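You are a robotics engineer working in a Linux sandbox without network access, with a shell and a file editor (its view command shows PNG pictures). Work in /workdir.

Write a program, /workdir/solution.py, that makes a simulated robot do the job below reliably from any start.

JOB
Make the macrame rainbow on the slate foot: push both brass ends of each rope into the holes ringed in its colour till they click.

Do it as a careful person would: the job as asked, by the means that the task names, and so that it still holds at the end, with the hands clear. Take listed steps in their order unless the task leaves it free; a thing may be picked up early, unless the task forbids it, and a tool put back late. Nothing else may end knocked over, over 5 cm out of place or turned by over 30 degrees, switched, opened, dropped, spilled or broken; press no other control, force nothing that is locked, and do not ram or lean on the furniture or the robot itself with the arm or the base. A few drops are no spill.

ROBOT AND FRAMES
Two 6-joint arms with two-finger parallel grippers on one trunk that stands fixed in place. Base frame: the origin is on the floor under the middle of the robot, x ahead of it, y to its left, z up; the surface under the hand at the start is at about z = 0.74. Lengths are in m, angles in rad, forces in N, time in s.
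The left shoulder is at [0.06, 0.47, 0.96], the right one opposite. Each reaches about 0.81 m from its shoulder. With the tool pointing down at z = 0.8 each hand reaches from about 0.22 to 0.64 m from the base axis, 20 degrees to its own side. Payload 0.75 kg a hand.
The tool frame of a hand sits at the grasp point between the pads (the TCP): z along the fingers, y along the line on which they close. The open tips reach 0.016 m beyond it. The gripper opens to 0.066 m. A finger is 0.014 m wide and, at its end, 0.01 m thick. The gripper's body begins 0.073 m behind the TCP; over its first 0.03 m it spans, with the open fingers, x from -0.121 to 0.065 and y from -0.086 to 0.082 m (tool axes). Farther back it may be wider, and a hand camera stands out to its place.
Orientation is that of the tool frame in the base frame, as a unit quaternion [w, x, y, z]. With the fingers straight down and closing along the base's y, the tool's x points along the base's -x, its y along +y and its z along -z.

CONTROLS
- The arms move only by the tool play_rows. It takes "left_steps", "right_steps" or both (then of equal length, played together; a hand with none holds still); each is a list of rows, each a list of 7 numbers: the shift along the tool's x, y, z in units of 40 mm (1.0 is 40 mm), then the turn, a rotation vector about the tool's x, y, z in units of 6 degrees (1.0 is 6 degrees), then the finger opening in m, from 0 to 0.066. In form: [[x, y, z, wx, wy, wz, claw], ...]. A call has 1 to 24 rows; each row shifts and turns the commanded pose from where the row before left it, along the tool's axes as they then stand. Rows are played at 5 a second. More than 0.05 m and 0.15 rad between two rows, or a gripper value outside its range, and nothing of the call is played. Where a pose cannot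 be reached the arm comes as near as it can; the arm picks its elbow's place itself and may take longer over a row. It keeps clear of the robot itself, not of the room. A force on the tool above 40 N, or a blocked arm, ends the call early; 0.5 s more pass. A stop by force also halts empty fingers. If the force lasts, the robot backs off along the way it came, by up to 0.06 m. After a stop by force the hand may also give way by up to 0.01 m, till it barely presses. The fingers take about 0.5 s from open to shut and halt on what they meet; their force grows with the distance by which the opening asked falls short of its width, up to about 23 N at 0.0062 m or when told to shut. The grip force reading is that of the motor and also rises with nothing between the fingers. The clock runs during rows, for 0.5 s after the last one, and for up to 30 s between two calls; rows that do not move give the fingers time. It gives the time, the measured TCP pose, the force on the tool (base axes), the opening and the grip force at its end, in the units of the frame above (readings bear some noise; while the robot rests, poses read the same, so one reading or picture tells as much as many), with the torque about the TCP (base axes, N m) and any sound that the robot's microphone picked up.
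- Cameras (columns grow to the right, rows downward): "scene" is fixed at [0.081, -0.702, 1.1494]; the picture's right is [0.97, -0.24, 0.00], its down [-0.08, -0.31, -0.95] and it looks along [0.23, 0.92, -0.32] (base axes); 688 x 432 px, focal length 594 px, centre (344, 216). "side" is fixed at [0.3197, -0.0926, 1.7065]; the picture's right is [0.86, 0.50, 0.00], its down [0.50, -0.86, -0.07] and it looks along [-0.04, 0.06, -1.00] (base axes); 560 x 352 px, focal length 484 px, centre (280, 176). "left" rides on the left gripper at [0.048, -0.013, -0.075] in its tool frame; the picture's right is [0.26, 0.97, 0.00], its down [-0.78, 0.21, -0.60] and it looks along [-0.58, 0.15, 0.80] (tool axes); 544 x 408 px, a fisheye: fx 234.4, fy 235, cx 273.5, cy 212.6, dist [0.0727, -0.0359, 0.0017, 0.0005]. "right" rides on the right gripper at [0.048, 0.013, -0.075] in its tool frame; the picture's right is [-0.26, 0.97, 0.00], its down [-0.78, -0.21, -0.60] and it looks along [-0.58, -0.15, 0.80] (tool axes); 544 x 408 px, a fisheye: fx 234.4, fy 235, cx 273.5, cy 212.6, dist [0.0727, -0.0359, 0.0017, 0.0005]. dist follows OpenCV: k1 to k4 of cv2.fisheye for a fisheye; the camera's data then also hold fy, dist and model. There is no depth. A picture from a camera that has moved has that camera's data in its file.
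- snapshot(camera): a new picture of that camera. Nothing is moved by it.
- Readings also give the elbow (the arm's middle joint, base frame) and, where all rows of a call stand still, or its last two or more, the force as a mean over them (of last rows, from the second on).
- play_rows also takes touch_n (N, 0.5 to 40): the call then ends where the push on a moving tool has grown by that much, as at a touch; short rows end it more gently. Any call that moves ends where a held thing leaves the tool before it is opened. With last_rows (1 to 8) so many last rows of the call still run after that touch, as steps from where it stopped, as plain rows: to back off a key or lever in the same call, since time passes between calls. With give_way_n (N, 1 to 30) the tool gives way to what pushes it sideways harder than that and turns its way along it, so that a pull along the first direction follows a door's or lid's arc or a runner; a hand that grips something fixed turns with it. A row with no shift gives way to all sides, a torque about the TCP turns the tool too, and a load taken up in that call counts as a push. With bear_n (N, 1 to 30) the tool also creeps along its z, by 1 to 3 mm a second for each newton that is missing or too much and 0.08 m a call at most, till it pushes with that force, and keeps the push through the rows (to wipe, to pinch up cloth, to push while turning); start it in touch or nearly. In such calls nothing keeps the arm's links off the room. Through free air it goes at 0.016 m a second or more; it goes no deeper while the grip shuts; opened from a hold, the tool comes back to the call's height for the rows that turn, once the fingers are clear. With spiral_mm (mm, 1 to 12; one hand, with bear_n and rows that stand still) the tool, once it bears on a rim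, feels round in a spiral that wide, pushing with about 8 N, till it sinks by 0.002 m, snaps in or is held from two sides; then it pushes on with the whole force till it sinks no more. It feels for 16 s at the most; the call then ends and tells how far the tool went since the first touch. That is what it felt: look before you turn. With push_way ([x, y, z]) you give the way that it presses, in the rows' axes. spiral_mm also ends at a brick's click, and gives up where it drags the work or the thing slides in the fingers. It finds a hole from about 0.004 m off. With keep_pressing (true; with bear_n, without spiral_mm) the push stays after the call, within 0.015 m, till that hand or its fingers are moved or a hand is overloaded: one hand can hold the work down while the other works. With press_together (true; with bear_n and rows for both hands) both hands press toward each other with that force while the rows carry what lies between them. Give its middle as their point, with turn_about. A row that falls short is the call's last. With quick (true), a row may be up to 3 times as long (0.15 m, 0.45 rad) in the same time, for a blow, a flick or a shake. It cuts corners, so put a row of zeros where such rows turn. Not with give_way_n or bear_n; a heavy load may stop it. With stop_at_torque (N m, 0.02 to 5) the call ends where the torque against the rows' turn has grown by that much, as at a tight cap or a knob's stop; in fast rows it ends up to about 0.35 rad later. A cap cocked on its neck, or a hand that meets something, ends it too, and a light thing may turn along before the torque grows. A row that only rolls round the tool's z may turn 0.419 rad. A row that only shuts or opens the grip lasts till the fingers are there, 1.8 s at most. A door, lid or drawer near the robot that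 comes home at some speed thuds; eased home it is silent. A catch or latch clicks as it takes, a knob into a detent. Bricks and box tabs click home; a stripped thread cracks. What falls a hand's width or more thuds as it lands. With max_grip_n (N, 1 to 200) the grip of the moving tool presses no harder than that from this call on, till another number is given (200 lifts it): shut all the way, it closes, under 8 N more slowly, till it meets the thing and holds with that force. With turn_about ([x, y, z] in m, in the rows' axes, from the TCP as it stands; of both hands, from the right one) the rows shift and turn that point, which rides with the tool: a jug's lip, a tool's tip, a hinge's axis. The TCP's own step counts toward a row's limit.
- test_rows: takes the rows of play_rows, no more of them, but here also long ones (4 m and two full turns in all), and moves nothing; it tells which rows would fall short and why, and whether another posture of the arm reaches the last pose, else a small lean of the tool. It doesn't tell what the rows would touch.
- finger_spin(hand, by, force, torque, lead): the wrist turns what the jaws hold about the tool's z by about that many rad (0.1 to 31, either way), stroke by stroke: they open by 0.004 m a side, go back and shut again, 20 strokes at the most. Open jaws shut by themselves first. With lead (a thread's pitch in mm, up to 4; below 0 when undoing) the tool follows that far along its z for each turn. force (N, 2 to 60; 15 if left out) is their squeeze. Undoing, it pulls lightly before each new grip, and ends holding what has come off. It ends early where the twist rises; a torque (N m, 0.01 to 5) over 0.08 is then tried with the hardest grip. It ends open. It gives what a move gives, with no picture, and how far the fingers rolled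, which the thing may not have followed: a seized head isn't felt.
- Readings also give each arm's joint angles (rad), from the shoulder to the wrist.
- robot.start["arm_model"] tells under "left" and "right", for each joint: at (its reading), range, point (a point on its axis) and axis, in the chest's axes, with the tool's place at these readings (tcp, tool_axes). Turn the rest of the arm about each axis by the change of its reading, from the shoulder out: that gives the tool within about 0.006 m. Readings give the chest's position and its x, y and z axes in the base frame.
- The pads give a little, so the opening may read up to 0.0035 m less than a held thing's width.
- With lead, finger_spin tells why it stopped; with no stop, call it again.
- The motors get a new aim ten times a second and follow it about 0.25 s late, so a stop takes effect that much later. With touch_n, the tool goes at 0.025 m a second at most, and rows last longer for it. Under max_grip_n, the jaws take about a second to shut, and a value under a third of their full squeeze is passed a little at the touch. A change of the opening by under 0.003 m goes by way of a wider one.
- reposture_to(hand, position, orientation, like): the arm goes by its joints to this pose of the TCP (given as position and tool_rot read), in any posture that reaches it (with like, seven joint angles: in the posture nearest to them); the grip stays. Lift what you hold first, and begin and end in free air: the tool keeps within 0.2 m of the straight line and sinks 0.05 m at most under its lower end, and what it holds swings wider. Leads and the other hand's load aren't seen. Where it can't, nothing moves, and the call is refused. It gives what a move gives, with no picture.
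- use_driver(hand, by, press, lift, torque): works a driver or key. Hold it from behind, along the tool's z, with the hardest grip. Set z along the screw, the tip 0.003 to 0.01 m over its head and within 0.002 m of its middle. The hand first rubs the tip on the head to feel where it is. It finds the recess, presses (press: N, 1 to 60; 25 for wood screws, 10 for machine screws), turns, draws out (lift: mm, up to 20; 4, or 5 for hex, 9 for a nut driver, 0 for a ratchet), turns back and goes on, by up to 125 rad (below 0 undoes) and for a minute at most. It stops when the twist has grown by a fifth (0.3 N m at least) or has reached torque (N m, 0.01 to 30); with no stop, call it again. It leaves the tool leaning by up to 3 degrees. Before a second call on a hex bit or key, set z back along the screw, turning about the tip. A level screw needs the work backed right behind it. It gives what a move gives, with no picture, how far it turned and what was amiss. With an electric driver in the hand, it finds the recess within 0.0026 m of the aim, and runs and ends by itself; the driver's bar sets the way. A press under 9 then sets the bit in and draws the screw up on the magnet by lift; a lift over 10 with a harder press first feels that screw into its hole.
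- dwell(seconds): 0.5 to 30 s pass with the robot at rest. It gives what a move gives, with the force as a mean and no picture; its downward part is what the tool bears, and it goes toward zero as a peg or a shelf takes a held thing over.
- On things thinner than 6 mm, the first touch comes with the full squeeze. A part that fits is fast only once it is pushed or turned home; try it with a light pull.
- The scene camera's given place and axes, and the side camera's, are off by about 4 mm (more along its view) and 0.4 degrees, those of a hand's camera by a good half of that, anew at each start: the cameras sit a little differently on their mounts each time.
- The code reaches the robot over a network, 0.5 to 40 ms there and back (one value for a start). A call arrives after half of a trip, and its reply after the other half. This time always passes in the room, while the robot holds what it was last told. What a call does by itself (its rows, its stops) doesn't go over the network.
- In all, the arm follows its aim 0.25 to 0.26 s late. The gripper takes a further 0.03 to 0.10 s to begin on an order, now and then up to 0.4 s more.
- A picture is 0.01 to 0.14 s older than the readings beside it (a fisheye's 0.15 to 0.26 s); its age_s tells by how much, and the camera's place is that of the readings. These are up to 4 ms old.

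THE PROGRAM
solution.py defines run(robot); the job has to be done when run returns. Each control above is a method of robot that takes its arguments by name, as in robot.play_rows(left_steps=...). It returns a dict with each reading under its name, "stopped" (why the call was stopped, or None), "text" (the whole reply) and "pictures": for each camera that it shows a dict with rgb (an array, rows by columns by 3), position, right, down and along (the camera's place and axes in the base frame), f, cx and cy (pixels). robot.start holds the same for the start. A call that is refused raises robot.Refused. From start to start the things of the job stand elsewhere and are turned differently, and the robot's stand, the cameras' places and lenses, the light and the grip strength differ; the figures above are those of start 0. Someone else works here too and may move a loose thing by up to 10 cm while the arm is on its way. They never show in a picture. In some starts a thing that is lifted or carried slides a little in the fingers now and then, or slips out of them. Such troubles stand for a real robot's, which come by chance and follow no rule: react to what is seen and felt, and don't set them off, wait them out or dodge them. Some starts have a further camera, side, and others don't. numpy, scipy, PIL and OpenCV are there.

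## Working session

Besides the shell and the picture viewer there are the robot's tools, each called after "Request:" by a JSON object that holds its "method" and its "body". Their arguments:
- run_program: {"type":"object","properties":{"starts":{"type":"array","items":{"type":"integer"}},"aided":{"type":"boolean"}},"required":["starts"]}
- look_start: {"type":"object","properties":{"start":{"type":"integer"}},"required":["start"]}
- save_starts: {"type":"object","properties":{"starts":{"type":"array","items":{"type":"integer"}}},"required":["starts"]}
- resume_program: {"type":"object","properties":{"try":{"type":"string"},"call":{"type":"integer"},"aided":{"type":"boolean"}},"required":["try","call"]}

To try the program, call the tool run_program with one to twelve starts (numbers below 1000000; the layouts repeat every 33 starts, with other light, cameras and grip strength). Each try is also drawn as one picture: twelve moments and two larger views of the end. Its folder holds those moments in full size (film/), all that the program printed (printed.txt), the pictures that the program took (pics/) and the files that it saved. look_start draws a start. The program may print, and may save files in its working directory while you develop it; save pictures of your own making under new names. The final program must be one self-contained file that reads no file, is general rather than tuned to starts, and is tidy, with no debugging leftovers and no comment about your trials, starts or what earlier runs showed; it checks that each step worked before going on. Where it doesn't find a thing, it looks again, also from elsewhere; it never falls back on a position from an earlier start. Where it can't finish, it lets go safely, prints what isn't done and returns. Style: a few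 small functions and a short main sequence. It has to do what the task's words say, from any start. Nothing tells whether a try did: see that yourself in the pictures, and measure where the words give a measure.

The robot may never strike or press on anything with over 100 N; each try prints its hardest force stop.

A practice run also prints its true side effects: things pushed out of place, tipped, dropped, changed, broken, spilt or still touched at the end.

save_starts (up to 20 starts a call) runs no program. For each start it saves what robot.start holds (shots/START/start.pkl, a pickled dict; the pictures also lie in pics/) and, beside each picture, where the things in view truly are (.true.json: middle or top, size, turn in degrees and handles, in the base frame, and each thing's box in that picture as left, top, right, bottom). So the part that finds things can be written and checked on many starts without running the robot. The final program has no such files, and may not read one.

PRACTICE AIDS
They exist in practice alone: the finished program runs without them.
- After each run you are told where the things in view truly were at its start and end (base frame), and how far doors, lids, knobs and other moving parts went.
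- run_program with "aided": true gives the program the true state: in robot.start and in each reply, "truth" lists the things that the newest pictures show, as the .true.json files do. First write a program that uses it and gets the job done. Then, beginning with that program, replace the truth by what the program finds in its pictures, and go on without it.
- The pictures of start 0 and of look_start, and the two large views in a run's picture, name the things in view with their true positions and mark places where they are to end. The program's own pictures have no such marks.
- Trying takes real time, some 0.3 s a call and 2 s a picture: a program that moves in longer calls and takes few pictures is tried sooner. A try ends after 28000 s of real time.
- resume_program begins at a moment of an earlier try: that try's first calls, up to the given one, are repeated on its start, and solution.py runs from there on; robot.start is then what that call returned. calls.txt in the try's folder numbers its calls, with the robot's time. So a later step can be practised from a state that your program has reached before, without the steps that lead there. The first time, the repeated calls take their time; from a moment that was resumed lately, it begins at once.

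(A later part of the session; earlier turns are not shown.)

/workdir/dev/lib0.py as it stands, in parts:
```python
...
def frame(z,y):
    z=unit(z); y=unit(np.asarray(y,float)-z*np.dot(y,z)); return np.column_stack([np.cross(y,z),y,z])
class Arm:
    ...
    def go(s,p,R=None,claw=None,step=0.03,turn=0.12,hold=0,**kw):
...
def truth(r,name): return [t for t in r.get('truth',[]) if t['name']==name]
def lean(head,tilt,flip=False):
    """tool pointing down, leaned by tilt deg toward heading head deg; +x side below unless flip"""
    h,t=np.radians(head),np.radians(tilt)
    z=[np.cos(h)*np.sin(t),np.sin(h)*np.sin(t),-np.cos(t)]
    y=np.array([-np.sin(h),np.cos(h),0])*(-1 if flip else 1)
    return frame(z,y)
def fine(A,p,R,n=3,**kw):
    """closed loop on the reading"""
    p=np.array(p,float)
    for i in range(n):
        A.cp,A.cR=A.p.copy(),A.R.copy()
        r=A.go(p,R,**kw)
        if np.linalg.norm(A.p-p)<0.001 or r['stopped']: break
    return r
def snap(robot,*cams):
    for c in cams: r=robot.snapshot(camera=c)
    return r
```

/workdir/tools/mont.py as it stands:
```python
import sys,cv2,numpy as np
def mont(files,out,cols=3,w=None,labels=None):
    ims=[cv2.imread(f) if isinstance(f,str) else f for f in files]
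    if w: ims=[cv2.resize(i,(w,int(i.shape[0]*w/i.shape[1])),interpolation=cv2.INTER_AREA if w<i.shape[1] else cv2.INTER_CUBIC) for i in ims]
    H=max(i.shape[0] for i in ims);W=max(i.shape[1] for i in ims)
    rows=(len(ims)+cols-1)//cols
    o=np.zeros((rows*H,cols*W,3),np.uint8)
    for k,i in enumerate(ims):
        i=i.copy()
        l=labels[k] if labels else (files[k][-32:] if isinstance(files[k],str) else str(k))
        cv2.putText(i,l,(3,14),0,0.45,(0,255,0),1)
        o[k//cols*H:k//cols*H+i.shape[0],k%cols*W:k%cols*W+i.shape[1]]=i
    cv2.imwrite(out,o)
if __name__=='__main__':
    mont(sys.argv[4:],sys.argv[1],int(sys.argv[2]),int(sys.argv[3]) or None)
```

View /workdir/view/a.png

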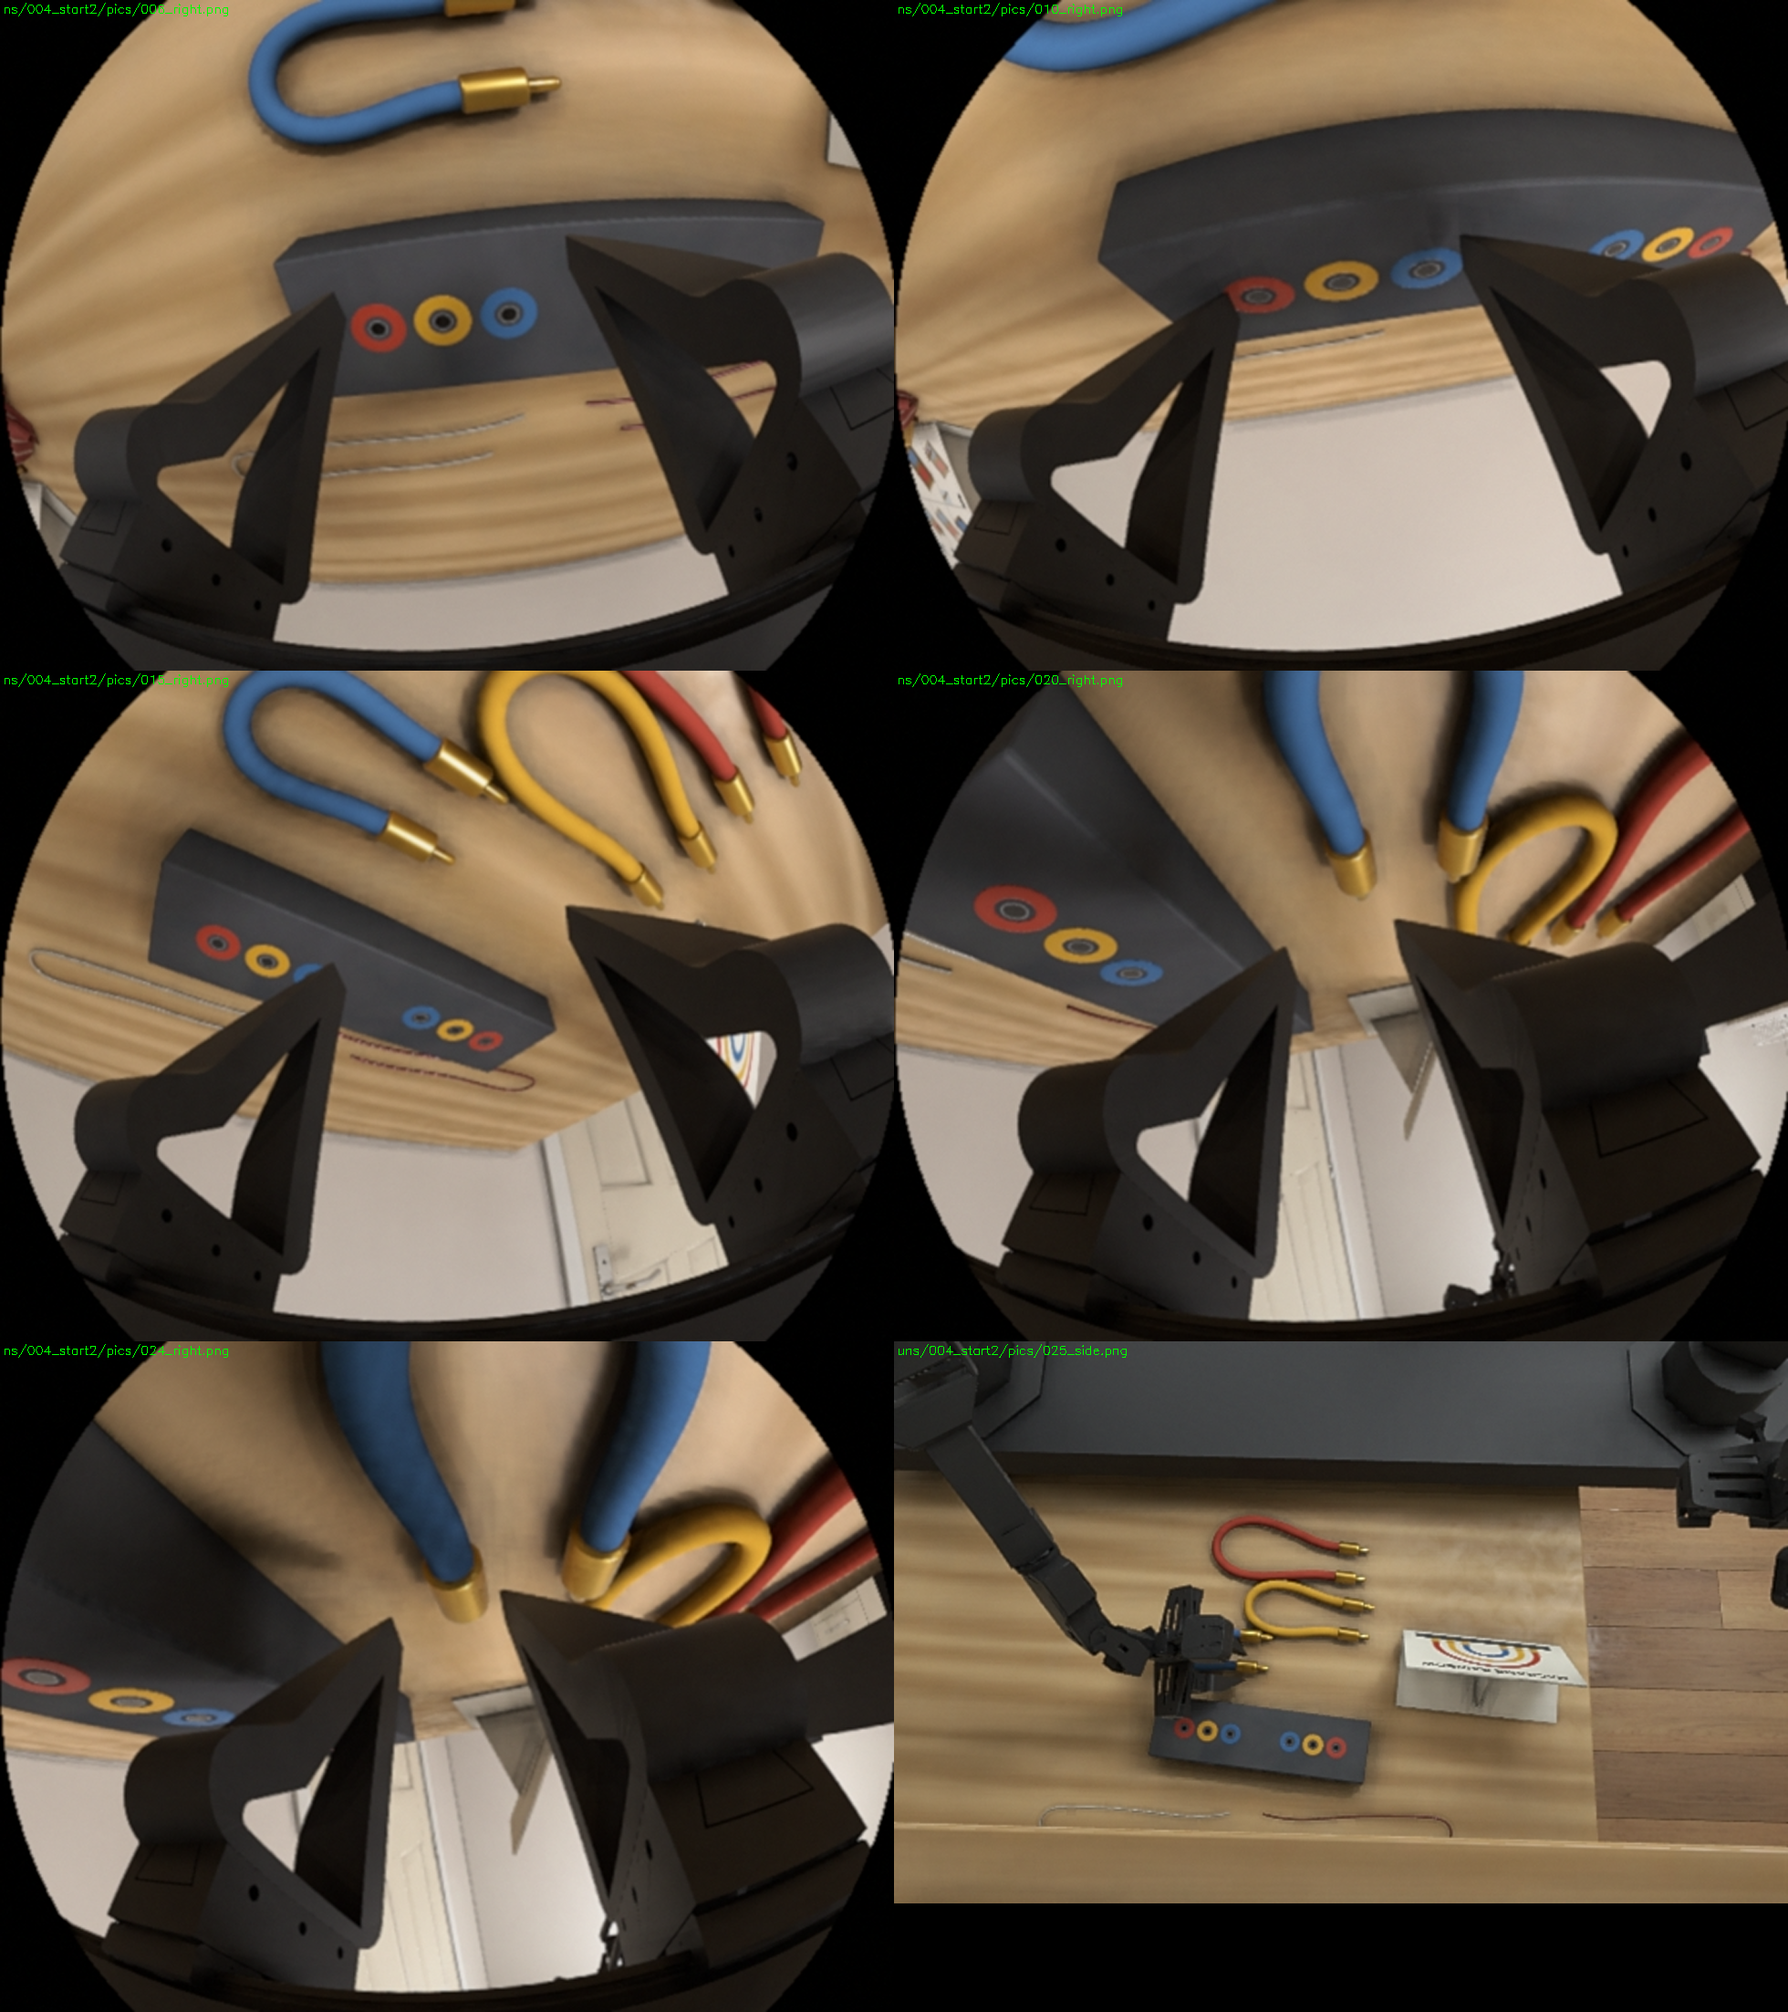

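```bash
cd /workdir; cat > tools/cam.py <<'E'
import json,cv2,numpy as np
np.set_printoptions(precision=4, suppress=True, linewidth=200)
def load(f):
    f=f.replace('.png','')
    c=json.load(open(f+'.json')); c['rgb']=cv2.imread(f+'.png')[:,:,::-1].copy()
    for k in('position','right','down','along'): c[k]=np.array(c[k])
    return c
def axes(c): return np.column_stack([c['right'],c['down'],c['along']])
def proj(c,P,pos=None,R=None):
    pos=c['position'] if pos is None else pos; R=axes(c) if R is None else R
    X=(np.asarray(P,float)-pos)@R
    if 'dist' in c:
        r=np.hypot(X[...,0],X[...,1])+1e-12; t=np.arctan2(r,X[...,2]); k=c['dist']
        d=t*(1+k[0]*t**2+k[1]*t**4+k[2]*t**6+k[3]*t**8)/r
        return np.stack([c['f']*X[...,0]*d+c['cx'],c['fy']*X[...,1]*d+c['cy']],-1)
    return np.stack([c['f']*X[...,0]/X[...,2]+c['cx'],c['f']*X[...,1]/X[...,2]+c['cy']],-1)
def ortho(c,z,x0,x1,y0,y1,res=0.0005):
    xs=np.arange(x1,x0,-res); ys=np.arange(y1,y0,-res)
    P=np.stack(np.broadcast_arrays(xs[:,None],ys[None,:],z),-1)
    uv=proj(c,P).astype(np.float32)
    return cv2.remap(c['rgb'],uv[...,0],uv[...,1],cv2.INTER_CUBIC)
E
python3 - <<'E'
import sys; sys.path.insert(0,'tools')
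from cam import *
import pickle
from scipy.spatial.transform import Rotation as Rot
for s in range(0,22):
    st=pickle.load(open(f'shots/{s}/start.pkl','rb'))
    q=st['right_tool_rot']; R=Rot.from_quat([*q[1:],q[0]]).as_matrix(); c=st['pictures']['right']
    print(s,R.T@(c['position']-st['right_position']),R.T@c['along'],R.T@c['right'],c['f'],c['fy'],c['cx'],c['cy'],c['dist'],c['rgb'].shape)
c=load('shots/4/pics/000_scene')
o=ortho(c,0.772,0.43,0.55,-0.21,0.09,0.00025)
c2=load('runs/004_start2/pics/006_right')
o2=ortho(c2,0.772,0.45,0.57,-0.23,0.07,0.00025)
o3=ortho(c2,0.7475,0.36,0.46,-0.23,0.07,0.00025)
w=min(o.shape[1],o2.shape[1])
cv2.imwrite('view/a.png',np.vstack([o[:,:w],o2[:,:w],o3[:,:w]])[:,:,::-1])
E
```

```text
0 [ 0.0467  0.0125 -0.0745] [-0.5762 -0.1535  0.8028] [-0.258   0.9662 -0.0005] 234.4 235.0 273.5 212.6 [ 0.0727 -0.0359  0.0017  0.0005] (408, 544, 3)
1 [ 0.0485  0.0122 -0.0744] [-0.577  -0.153   0.8024] [-0.2554  0.9668  0.0008] 234.4 235.0 273.5 212.6 [ 0.0727 -0.0359  0.0017  0.0005] (408, 544, 3)
2 [ 0.0483  0.0127 -0.0747] [-0.5759 -0.1528  0.8031] [-0.2566  0.9665 -0.0001] 234.4 235.0 273.5 212.6 [ 0.0727 -0.0359  0.0017  0.0005] (408, 544, 3)
3 [ 0.0476  0.0118 -0.0743] [-0.5776 -0.1539  0.8016] [-0.2569  0.9664  0.0004] 234.4 235.0 273.5 212.6 [ 0.0727 -0.0359  0.0017  0.0005] (408, 544, 3)
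4 [ 0.0476  0.0118 -0.0744] [-0.5754 -0.1535  0.8034] [-0.2571  0.9663  0.0005] 234.4 235.0 273.5 212.6 [ 0.0727 -0.0359  0.0017  0.0005] (408, 544, 3)
5 [ 0.0485  0.0125 -0.0746] [-0.577  -0.1548  0.802 ] [-0.2574  0.9663  0.0012] 234.4 235.0 273.5 212.6 [ 0.0727 -0.0359  0.0017  0.0005] (408, 544, 3)
6 [ 0.0488  0.0121 -0.0743] [-0.5779 -0.153   0.8016] [-0.2561  0.9666 -0.0001] 234.4 235.0 273.5 212.6 [ 0.0727 -0.0359  0.0017  0.0005] (408, 544, 3)
7 [ 0.0472  0.0125 -0.0747] [-0.578  -0.1508  0.8021] [-0.2559  0.9667 -0.0026] 234.4 235.0 273.5 212.6 [ 0.0727 -0.0359  0.0017  0.0005] (408, 544, 3)
8 [ 0.0468  0.0129 -0.0744] [-0.5772 -0.1556  0.8016] [-0.2568  0.9665  0.0027] 234.4 235.0 273.5 212.6 [ 0.0727 -0.0359  0.0017  0.0005] (408, 544, 3)
9 [ 0.0478  0.0136 -0.0745] [-0.5768 -0.1529  0.8024] [-0.2555  0.9668  0.0006] 234.4 235.0 273.5 212.6 [ 0.0727 -0.0359  0.0017  0.0005] (408, 544, 3)
10 [ 0.0476  0.0129 -0.0745] [-0.5777 -0.1508  0.8021] [-0.2534  0.9673 -0.0005] 234.4 235.0 273.5 212.6 [ 0.0727 -0.0359  0.0017  0.0005] (408, 544, 3)
11 [ 0.0477  0.013  -0.0748] [-0.5766 -0.1521  0.8028] [-0.2553  0.9669 -0.0003] 234.4 235.0 273.5 212.6 [ 0.0727 -0.0359  0.0017  0.0005] (408, 544, 3)
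12 [ 0.0473  0.0136 -0.0742] [-0.5774 -0.1553  0.8016] [-0.2585  0.9661  0.0009] 234.4 235.0 273.5 212.6 [ 0.0727 -0.0359  0.0017  0.0005] (408, 544, 3)
13 [ 0.0467  0.0127 -0.0743] [-0.5755 -0.1539  0.8032] [-0.2569  0.9665  0.0011] 234.4 235.0 273.5 212.6 [ 0.0727 -0.0359  0.0017  0.0005] (408, 544, 3)
14 [ 0.0469  0.0128 -0.0743] [-0.5772 -0.1527  0.8022] [-0.2558  0.9668 -0.0001] 234.4 235.0 273.5 212.6 [ 0.0727 -0.0359  0.0017  0.0005] (408, 544, 3)
15 [ 0.0481  0.0134 -0.0744] [-0.576  -0.153   0.8031] [-0.2576  0.9662 -0.0005] 234.4 235.0 273.5 212.6 [ 0.0727 -0.0359  0.0017  0.0005] (408, 544, 3)
16 [ 0.0476  0.0121 -0.0741] [-0.5765 -0.1547  0.8023] [-0.2571  0.9663  0.0016] 234.4 235.0 273.5 212.6 [ 0.0727 -0.0359  0.0017  0.0005] (408, 544, 3)
17 [ 0.048   0.0122 -0.0745] [-0.5773 -0.1532  0.8021] [-0.2569  0.9664 -0.0003] 234.4 235.0 273.5 212.6 [ 0.0727 -0.0359  0.0017  0.0005] (408, 544, 3)
18 [ 0.0475  0.0117 -0.0745] [-0.5785 -0.1513  0.8016] [-0.2542  0.9671 -0.0009] 234.4 235.0 273.5 212.6 [ 0.0727 -0.0359  0.0017  0.0005] (408, 544, 3)
19 [ 0.0474  0.0118 -0.0744] [-0.5777 -0.1554  0.8014] [-0.2565  0.9666  0.0026] 234.4 235.0 273.5 212.6 [ 0.0727 -0.0359  0.0017  0.0005] (408, 544, 3)
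20 [ 0.0478  0.0133 -0.0746] [-0.5774 -0.1521  0.8022] [-0.2544  0.9671  0.0002] 234.4 235.0 273.5 212.6 [ 0.0727 -0.0359  0.0017  0.0005] (408, 544, 3)
21 [ 0.0484  0.0129 -0.0742] [-0.5764 -0.1534  0.8026] [-0.2584  0.966  -0.0009] 234.4 235.0 273.5 212.6 [ 0.0727 -0.0359  0.0017  0.0005] (408, 544, 3)
```

View /workdir/view/a.png

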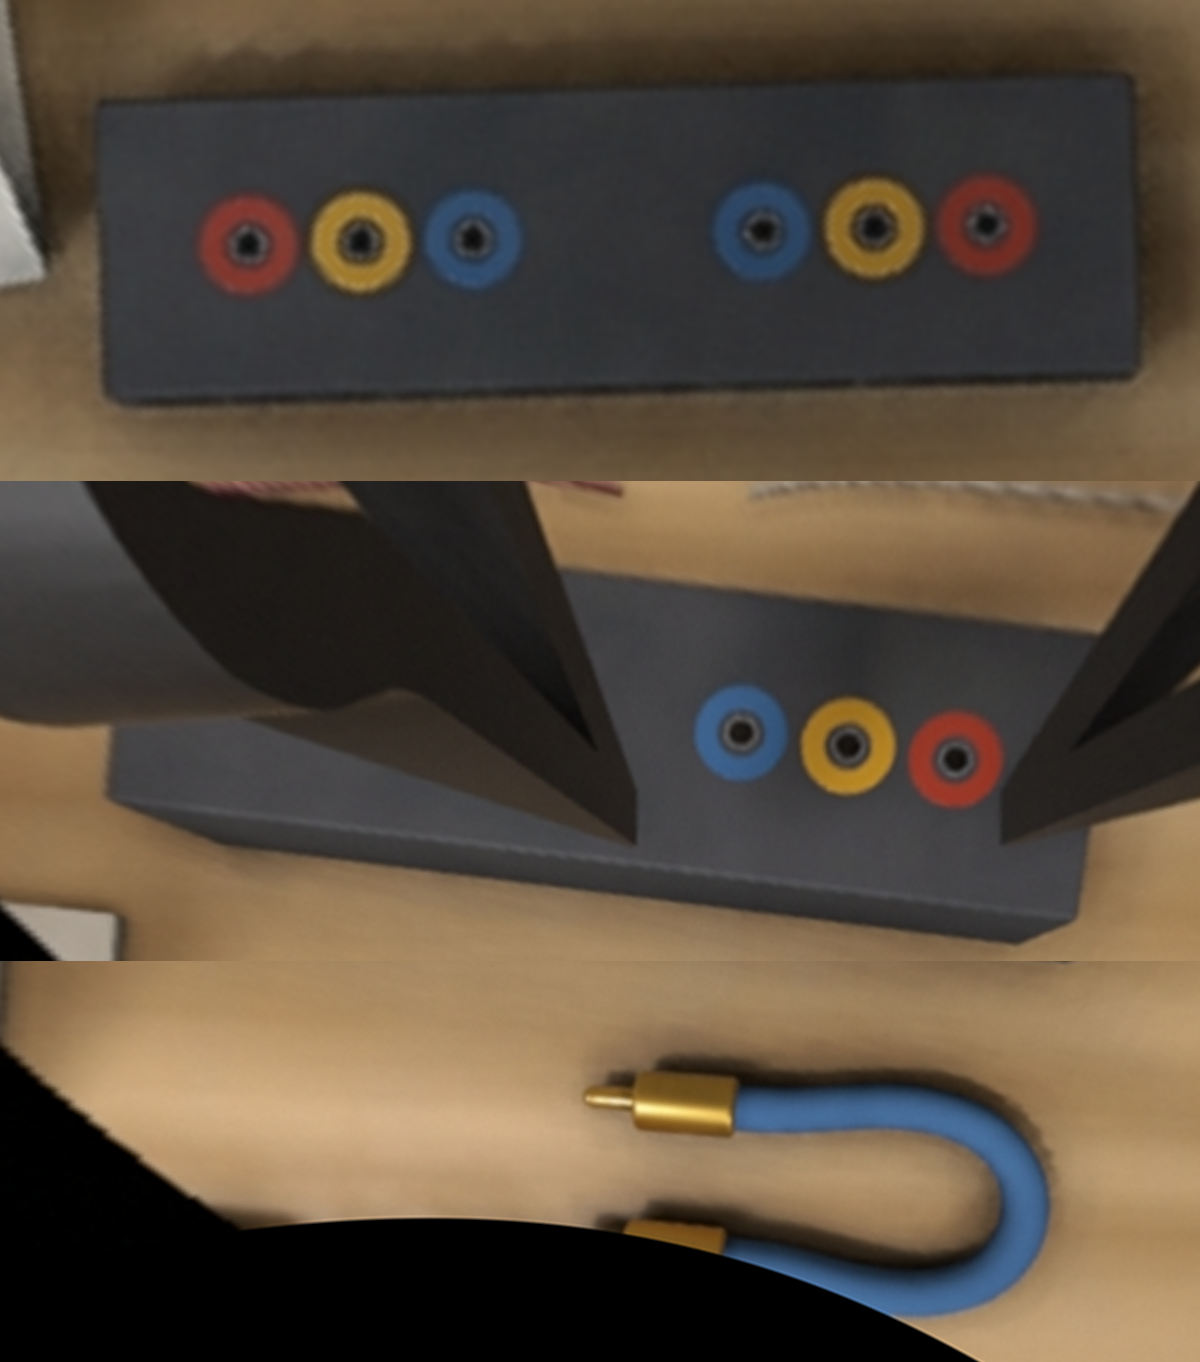

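```bash
cd /workdir; cat > dev/e1.py <<'E'
def run(robot):
    A=Arm(robot,'right'); L=Arm(robot,'left')
    D=frame([0,0,-1],[0,1,0])
    r=L.go([0.42,0.02,0.93],lean(-60,25))
    fine(A,[0.38,-0.2,0.90],lean(0,0),n=1)
    fine(A,[0.40,-0.15,0.90],lean(-45,0),n=1)
    Rp=lean(87,28,True)
    fine(A,[0.421,-0.125,0.82],Rp,claw=0.032); snap(robot,'right')
    fine(A,[0.421,-0.11,0.775],Rp); snap(robot,'right')
    for k in range(6):
        r=A.go(A.cp+[0,0,-0.004],hold=2)
        print(r['right_mean force'],A.p)
        if k in(2,3,4,5): snap(robot,'right')
    r=A.go(A.cp,claw=0.0,hold=4); print(r['text']); snap(robot,'right','left')
    r=A.go(A.cp+[0,0,0.05]); snap(robot,'right','left','side')
E
cat dev/lib0.py dev/e1.py > solution.py
```

```text
(no output)
```

Request:
{"method": "run_program", "body": {"starts": [2]}}

```text
start 2: the program ran to its end; ended at 22 s after 27 calls; force stops 0; side effects: rb blue rope b is still touched; picture: runs/005_start2/film.png
truly, at the start (base frame, m): blue rope middle [0.397, -0.155, 0.747]; blue rope brass end middle [0.382, -0.094, 0.748], turned -115.0 degrees; blue rope brass end middle [0.421, -0.096, 0.748], turned 177.0 degrees; yellow rope middle [0.346, -0.049, 0.747]; yellow rope brass end middle [0.338, 0.036, 0.748], turned -24.0 degrees; yellow rope brass end middle [0.377, 0.03, 0.748], turned 175.0 degrees; red rope middle [0.267, -0.077, 0.747]; red rope brass end middle [0.262, 0.028, 0.748], turned -3.0 degrees; red rope brass end middle [0.301, 0.025, 0.748], turned 174.0 degrees; rainbow picture card middle [0.425, 0.189, 0.803], turned -95.0 degrees; slate rainbow foot middle [0.512, -0.08, 0.756], turned -96.0 degrees; maroon cord middle [0.616, 0.048, 0.741]
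truly, at the end (base frame, m): blue rope middle [0.399, -0.159, 0.774]; blue rope brass end middle [0.38, -0.1, 0.749], turned -46.0 degrees; blue rope brass end middle [0.422, -0.099, 0.786], turned -165.0 degrees; yellow rope middle [0.346, -0.049, 0.747]; yellow rope brass end middle [0.338, 0.036, 0.748], turned -17.0 degrees; yellow rope brass end middle [0.377, 0.03, 0.748], turned 173.0 degrees; red rope middle [0.267, -0.077, 0.747]; red rope brass end middle [0.262, 0.028, 0.748], turned -3.0 degrees; red rope brass end middle [0.301, 0.025, 0.748], turned 174.0 degrees; slate rainbow foot middle [0.512, -0.08, 0.756], turned -96.0 degrees; rainbow picture card middle [0.425, 0.189, 0.803], turned -95.0 degrees; white cord middle [0.616, -0.238, 0.741]; maroon cord middle [0.616, 0.048, 0.741]
.4 -1.3] deg [ 0.09 -0.02  0.07] f [-5.6 -4.4  2.8] op 0.0322 stop None real 0.6 []
right t 11.9 cmd [ 0.421 -0.11   0.775] err mm [ 1.3  1.2 -1.4] deg [-0.09 -0.04  0.15] f [-1.5 -2.2  0.1] op 0.0322 stop None real 0.6 []
right t 13.1 cmd [ 0.421 -0.11   0.771] err mm [2.1 1.8 2.5] deg [ 0.16 -0.22 -0.15] f [-1.4 -1.4  3.3] op 0.0322 stop None real 0.8 []
[-0.89, -1.55, 2.78] [ 0.4231 -0.1082  0.7735]
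right t 14.2 cmd [ 0.421 -0.11   0.767] err mm [2.  2.  2.7] deg [ 0.16 -0.22 -0.15] f [-0.8 -0.6  3.3] op 0.0322 stop None real 1.3 []
[-1.37, -1.12, 3.3] [ 0.423  -0.108   0.7697]
right t 15.3 cmd [ 0.421 -0.11   0.763] err mm [1.1 1.7 1.9] deg [ 0.07 -0.16 -0.05] f [-1.9 -1.7  2.8] op 0.0322 stop None real 1.6 []
[-2.16, -1.77, 2.87] [ 0.4221 -0.1083  0.7649]
right t 16.5 cmd [ 0.421 -0.11   0.759] err mm [1.  1.6 2.1] deg [ 0.17 -0.1   0.05] f [-2.  -2.4  2.9] op 0.0322 stop None real 1.1 []
[-1.76, -1.52, 3.1] [ 0.422  -0.1084  0.7611]
right t 17.7 cmd [ 0.421 -0.11   0.755] err mm [0.8 1.5 1.9] deg [ 0.17 -0.1   0.05] f [-1.1 -2.1  3.5] op 0.0322 stop None real 1.3 []
[-2.31, -1.57, 3.31] [ 0.4218 -0.1085  0.7569]
right t 18.8 cmd [ 0.421 -0.11   0.751] err mm [1.3 2.1 4.5] deg [ 0.32 -0.15  0.21] f [-3.1 -2.8  6.8] op 0.032 stop None real 1.2 []
[-3.48, -3.22, 6.09] [ 0.4223 -0.1079  0.7555]
right t 20.6 cmd [ 0.421 -0.11   0.751] err mm [2.8 1.6 4.3] deg [ 0.16 -0.58 -0.07] f [-3.3 -4.7  7.3] op 0.0143 stop None real 1.9 []
time_s: 20.6
left_position: [0.4201, 0.0196, 0.9327]
left_tool_rot: [0.188, 0.486, 0.847, -0.106]
left_ft_force: [-1.8, 2.0, 0.8]
left_mean force: [-1.71, 1.83, 0.95]
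left_ft_torque: [0.05, 0.01, 0.01]
left_opening: 0.066
left_gripper_force: 0.1
left_joint angles: [0.873, 0.531, 0.0, 1.293, 0.087, 0.892, -0.211]
left_elbow: [0.1917, 0.3119, 1.191]
right_position: [0.4238, -0.1084, 0.7553]
right_tool_rot: [-0.164, 0.703, 0.668, 0.18]
right_ft_force: [-3.3, -4.7, 7.3]
right_mean force: [-3.37, -3.02, 5.84]
right_ft_torque: [0.01, -0.08, -0.01]
right_opening: 0.0143
right_gripper_force: 33.4
right_joint angles: [0.642, 0.707, 0.0, 1.679, 0.757, 0.55, 1.649]
right_elbow: [0.2523, -0.327, 1.1482]
right joints allow a turn about the tool's z of: [1.396, -4.712]
chest position: [-0.0, -0.0001, 0.96]
chest axes: [[1.0, 0.0, 0.0001], [0.0, 1.0, 0.0], [-0.0001, 0.0, 1.0]]
head pan, tilt: [-0.482, 0.808]
right t 21.6 cmd [ 0.421 -0.11   0.801] err mm [-0.5 -0.1 -6.7] deg [-0.66  0.45 -0.07] f [ 6.4  4.5 -5.5] op 0.0143 stop None real 1.5 []
```

```bash
cd /workdir; python3 tools/mont.py view/a.png 3 640 $(ls runs/005_start2/pics/*.png | grep -v 000_ | grep -v scene | sed -n '1,2p;5,11p'); tail -4 runs/005_start2/calls.txt
```

```text
24 21.6 s play_rows
25 21.6 s snapshot
26 21.6 s snapshot
27 21.7 s snapshot
```

View /workdir/view/a.png

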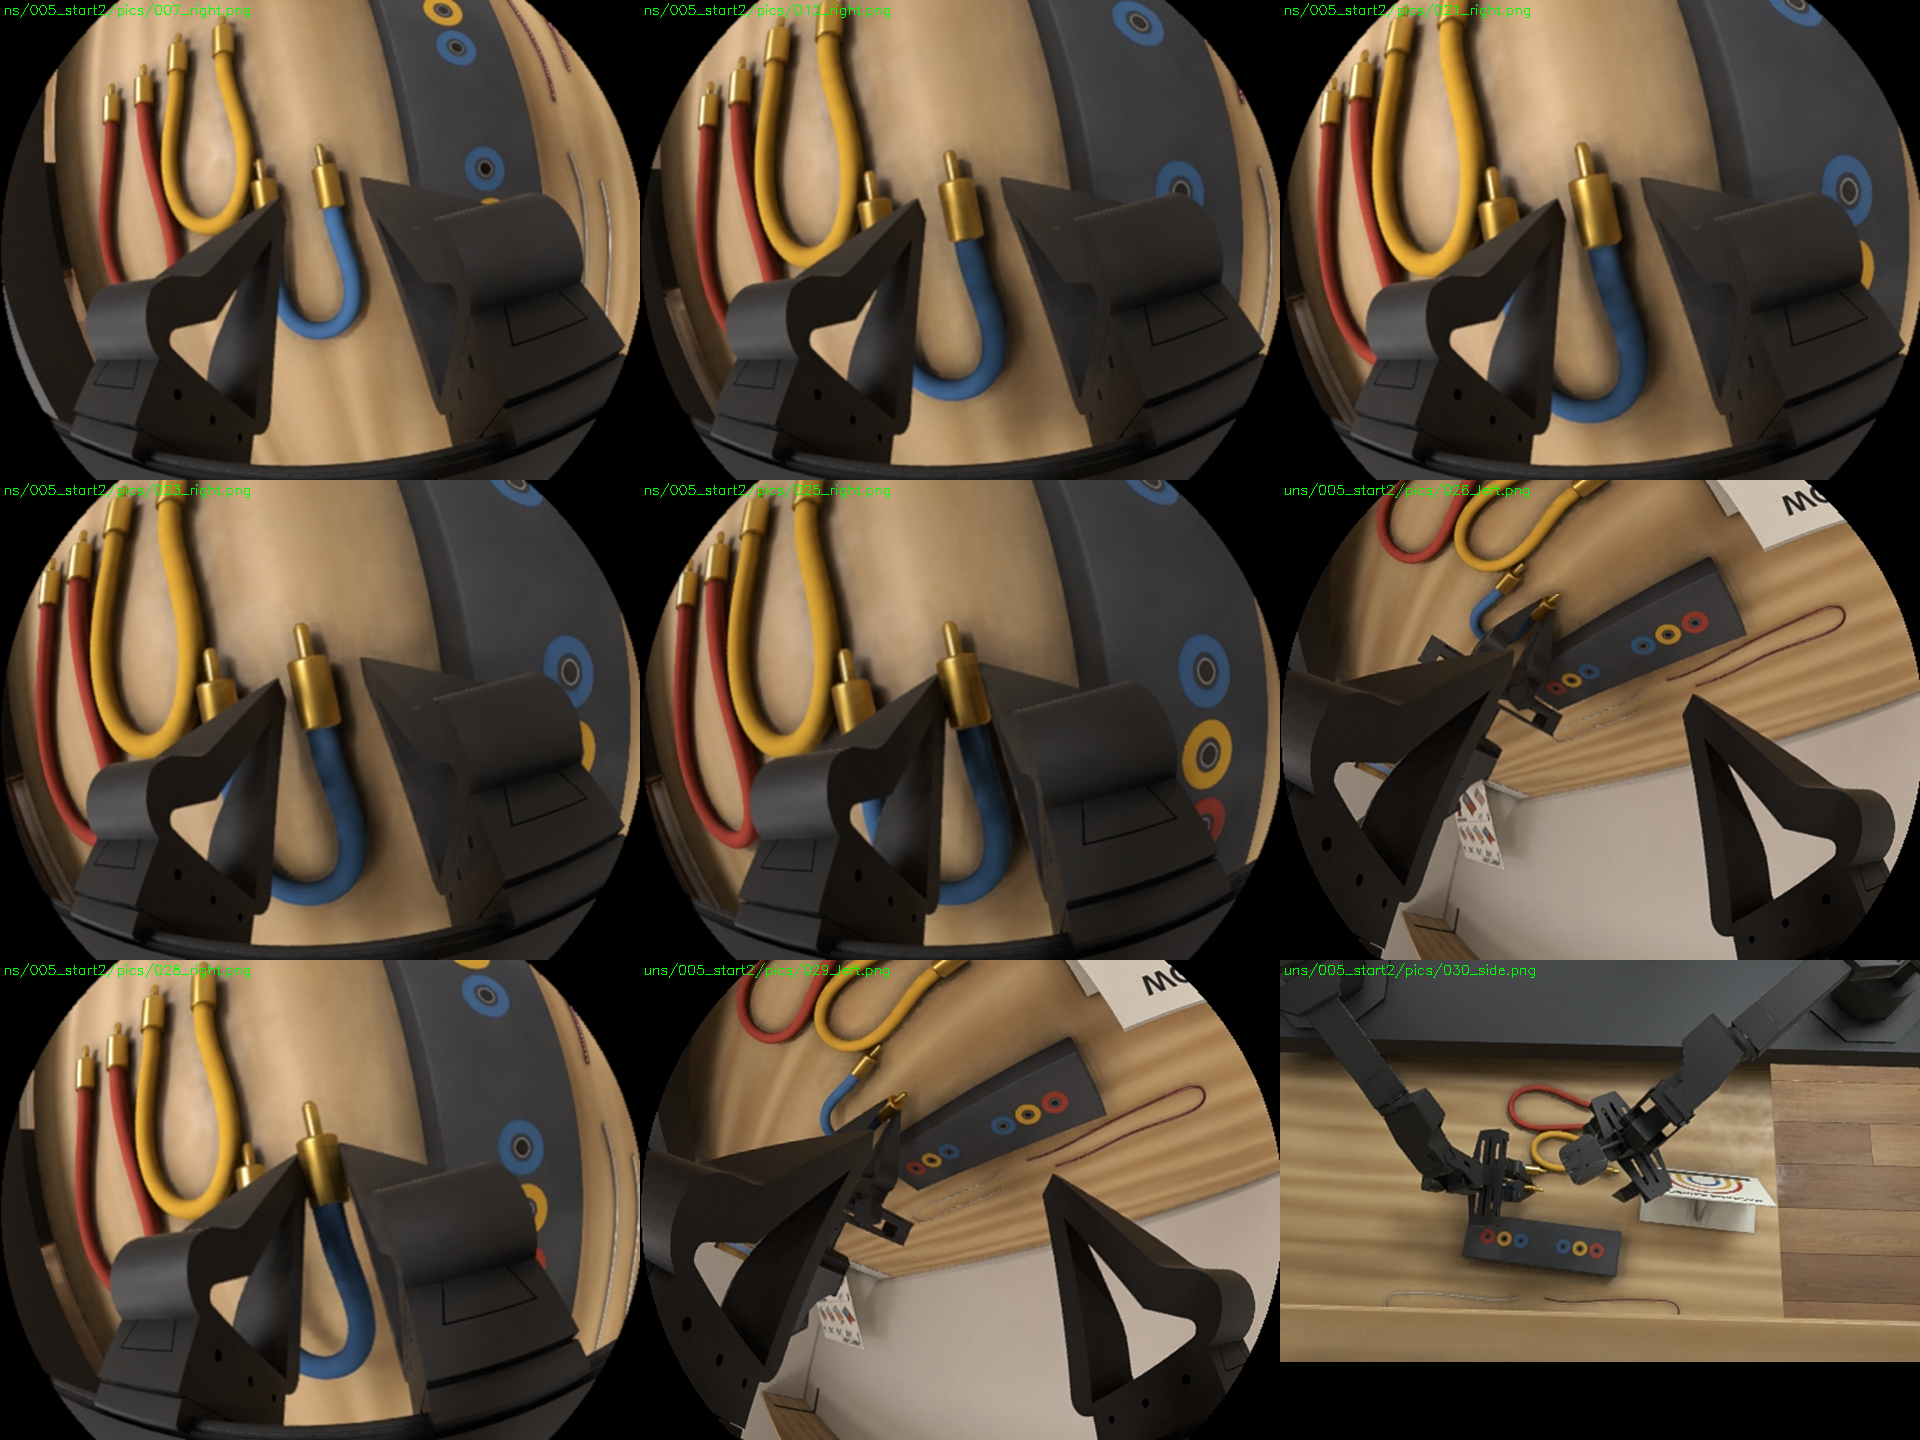

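```bash
cd /workdir; cat > dev/e1.py <<'E'
def run(robot):
    A=Arm(robot,'right'); L=Arm(robot,'left'); A.claw=0.0
    L.go([0.46,0.14,0.95],lean(-90,25))
    A.go([0.42,-0.11,0.85]); snap(robot,'left','side')
    A.go([0.42,-0.11,0.86],lean(135,20,True)); 
    A.go([0.42,-0.11,0.86],lean(0,0)); snap(robot,'left','side','right')
    A.go([0.45,-0.09,0.86],lean(0,62)); snap(robot,'left','side','right')
    fine(A,[0.495,-0.045,0.83],lean(0,62)); snap(robot,'left','side','right')
E
cat dev/lib0.py dev/e1.py > solution.py
```

```text
(no output)
```

Request:
{"method": "resume_program", "body": {"try": "005_start2", "call": 24}}

```text
start 2: the program ran to its end; ended at 34 s after 19 calls; force stops 0; side effects: rb blue rope b is still touched; picture: runs/006_start2/film.png
truly, at the start (base frame, m): blue rope middle [0.397, -0.155, 0.747]; blue rope brass end middle [0.382, -0.094, 0.748], turned -115.0 degrees; blue rope brass end middle [0.421, -0.096, 0.748], turned 177.0 degrees; yellow rope middle [0.346, -0.049, 0.747]; yellow rope brass end middle [0.338, 0.036, 0.748], turned -24.0 degrees; yellow rope brass end middle [0.377, 0.03, 0.748], turned 175.0 degrees; red rope middle [0.267, -0.077, 0.747]; red rope brass end middle [0.262, 0.028, 0.748], turned -3.0 degrees; red rope brass end middle [0.301, 0.025, 0.748], turned 174.0 degrees; rainbow picture card middle [0.425, 0.189, 0.803], turned -95.0 degrees; slate rainbow foot middle [0.512, -0.08, 0.756], turned -96.0 degrees; maroon cord middle [0.616, 0.048, 0.741]
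truly, at the end (base frame, m): blue rope middle [0.513, -0.077, 0.869]; blue rope brass end middle [0.513, -0.084, 0.802], turned -1.0 degrees; blue rope brass end middle [0.512, -0.052, 0.817], turned -3.0 degrees; yellow rope middle [0.346, -0.049, 0.747]; yellow rope brass end middle [0.338, 0.036, 0.748], turned -17.0 degrees; yellow rope brass end middle [0.377, 0.03, 0.748], turned 173.0 degrees; red rope middle [0.267, -0.077, 0.747]; red rope brass end middle [0.262, 0.028, 0.748], turned -3.0 degrees; red rope brass end middle [0.301, 0.025, 0.748], turned 174.0 degrees; slate rainbow foot middle [0.512, -0.08, 0.756], turned -96.0 degrees; maroon cord middle [0.616, 0.048, 0.741]; rainbow picture card middle [0.425, 0.189, 0.803], turned -95.0 degrees; white cord middle [0.616, -0.238, 0.741]
left t 23.1 cmd [0.46 0.14 0.95] err mm [  2.    1.4 -11.2] deg [0.43 1.13 0.25] f [ 3.5 -2.2 -2.7] op 0.066 stop None real 1.9 []
right t 24.0 cmd [ 0.42 -0.11  0.85] err mm [-3.6 -2.4 -6.7] deg [-0.65  0.8   0.19] f [-0.3 -0.8 -3.9] op 0.0142 stop None real 2.1 []
right t 26.2 cmd [ 0.42 -0.11  0.86] err mm [-0.8 -2.2  4. ] deg [-0.13 -0.2  -0.64] f [-7.8 -5.9 -0.3] op 0.0142 stop None real 2.8 []
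right t 28.4 cmd [ 0.42 -0.11  0.86] err mm [ 0.5 -0.6 -5.4] deg [-0.46  0.46 -0.57] f [ 8.2  8.8 -1.7] op 0.0142 stop None real 3.3 []
right t 31.0 cmd [ 0.45 -0.09  0.86] err mm [1.4 0.2 9.1] deg [ 0.9  -0.42 -0.39] f [1.8 1.6 2.6] op 0.0142 stop None real 3.8 []
right t 32.2 cmd [ 0.495 -0.045  0.83 ] err mm [-6.9 -1.9 -5.4] deg [-0.83  0.25  0.71] f [-6.  -8.6  2.3] op 0.0142 stop None real 2.2 []
right t 32.9 cmd [ 0.495 -0.045  0.83 ] err mm [-0.1  3.1 -0.4] deg [-0.06 -0.1   0.1 ] f [-5.6 -8.1  2.6] op 0.0142 stop None real 1.6 []
right t 33.7 cmd [ 0.495 -0.045  0.83 ] err mm [ 1.   2.8 -0.4] deg [-0.1  -0.1  -0.06] f [-0.7  1.1  1.9] op 0.0142 stop None real 1.2 []
```

```bash
cd /workdir; python3 tools/mont.py view/a.png 3 640 $(ls runs/006_start2/pics/*.png | grep -v 000_ | grep -v scene | tail -9); tail -4 runs/006_start2/calls.txt
```

```text
40 33.7 s play_rows
41 33.7 s snapshot
42 33.7 s snapshot
43 33.8 s snapshot
```

View /workdir/view/a.png

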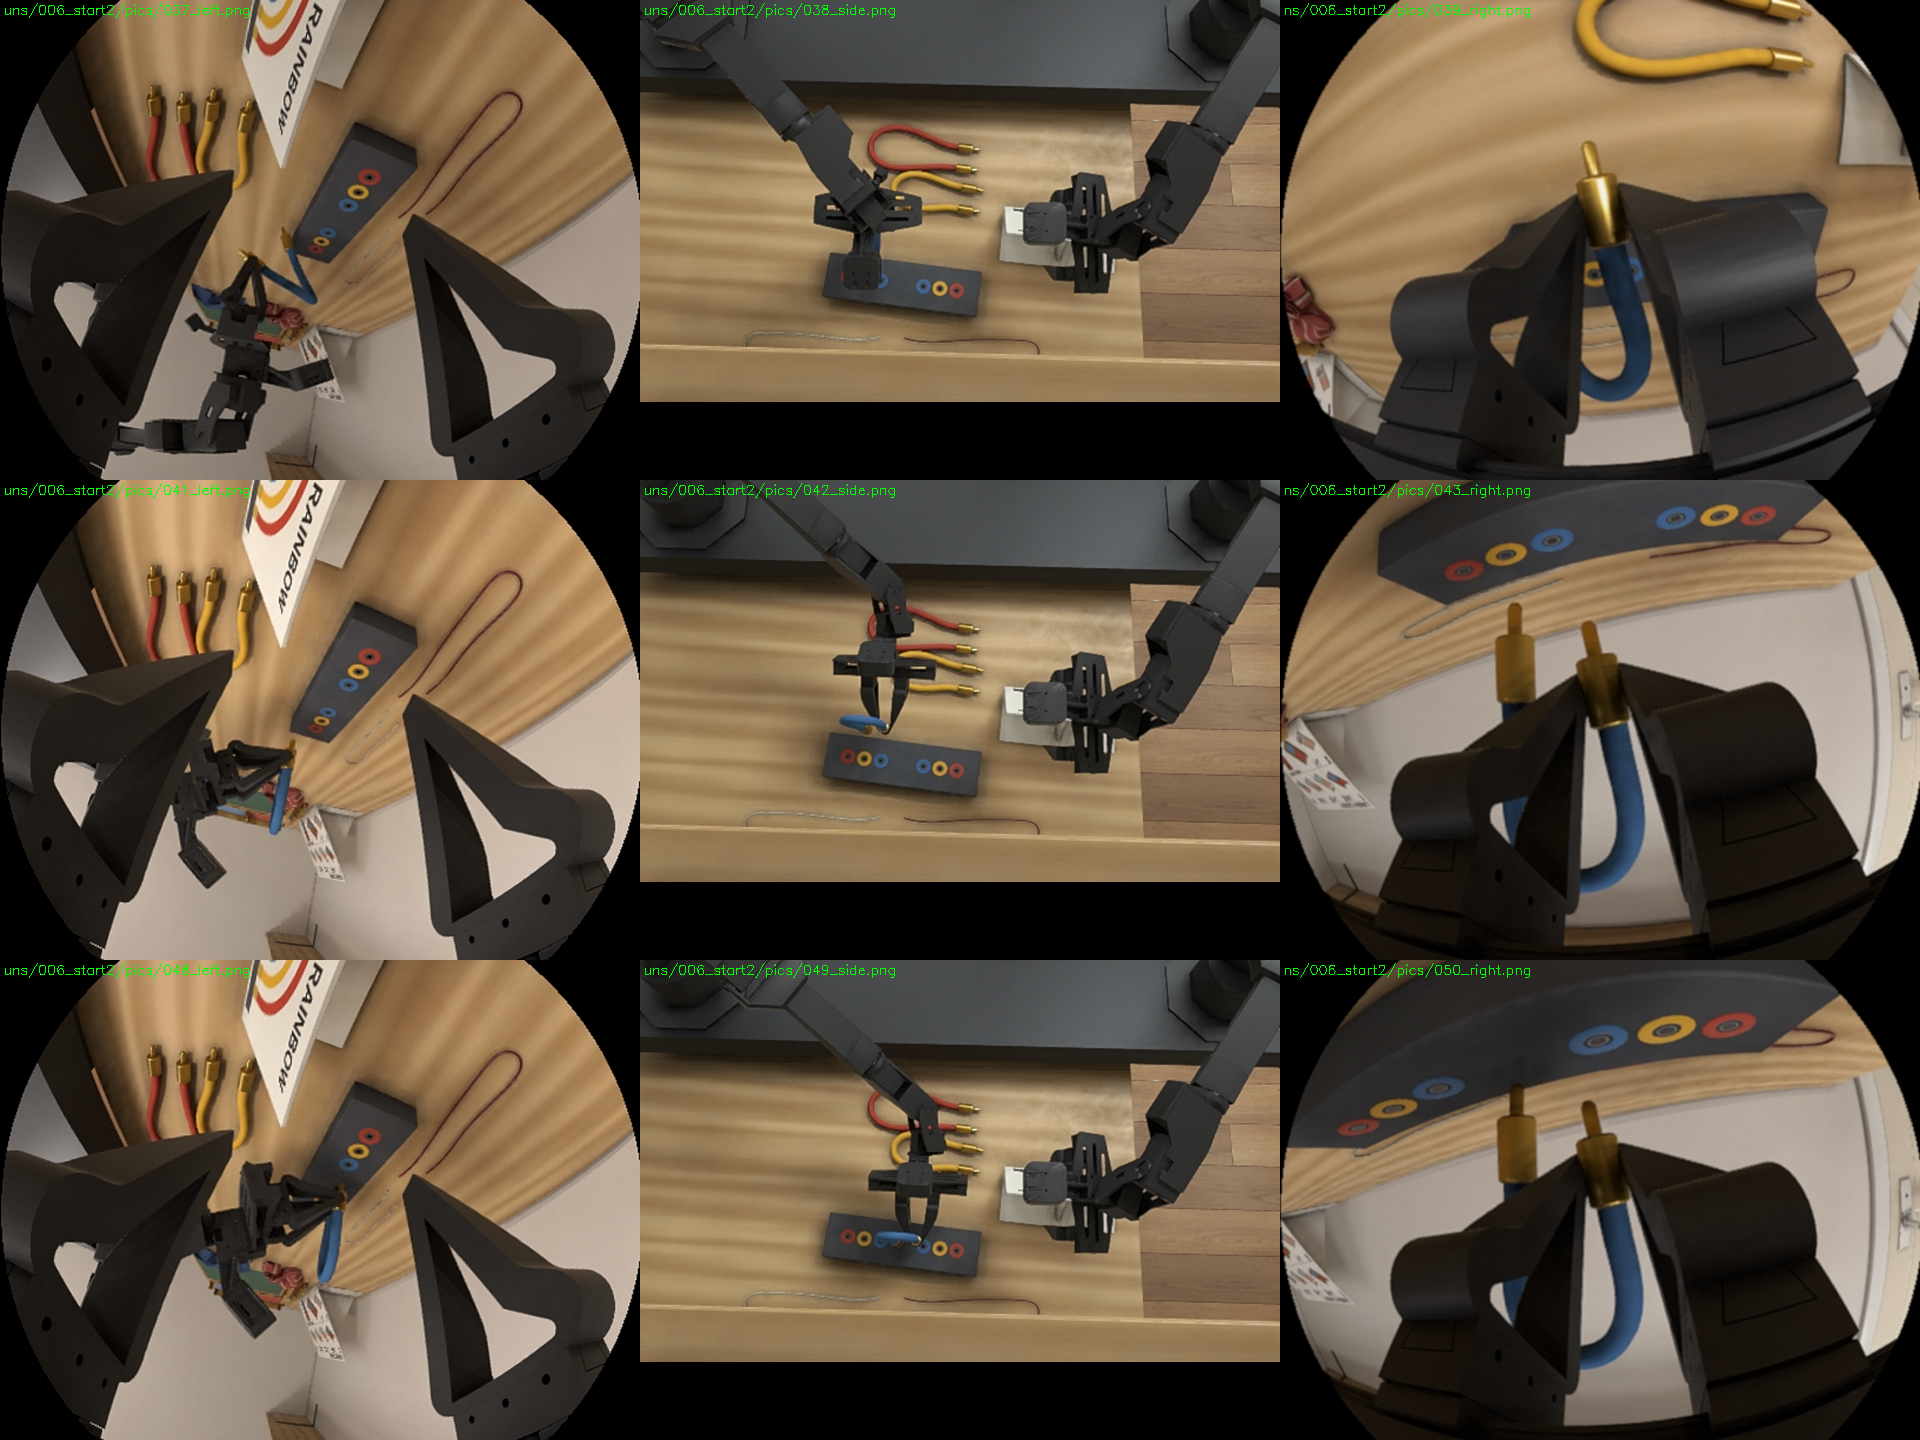

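```bash
cd /workdir; cat > dev/e1.py <<'E'
def ends(r,c): return [(np.array(t['centre']),t['tilt'],t['yaw'],t['foot_top_z']) for t in truth(r,c+' rope brass end')]
def run(robot):
    A=Arm(robot,'right'); L=Arm(robot,'left'); A.claw=0.0
    hole=np.array([0.5158,-0.0442,0.772])
    def held():
        r=snap(robot,'right'); e=ends(r,'blue'); print(e); return min(e,key=lambda e:np.linalg.norm(e[0]-A.p))[0]
    for h in (0.033,0.024,0.024):
        c=held()
        fine(A,A.p+hole+[0,0,h]-c,A.R,n=2)
    held()
    for k in range(9):
        r=A.go(A.cp+[0,0,-0.003],hold=2)
        print(r['right_mean force'],A.p,[ (k,v) for k,v in r.items() if 'sound' in k or 'hear' in k])
        if k%2==0: held()
    print(r['text'])
    snap(robot,'left')
E
cat dev/lib0.py dev/e1.py > solution.py
```

```text
(no output)
```

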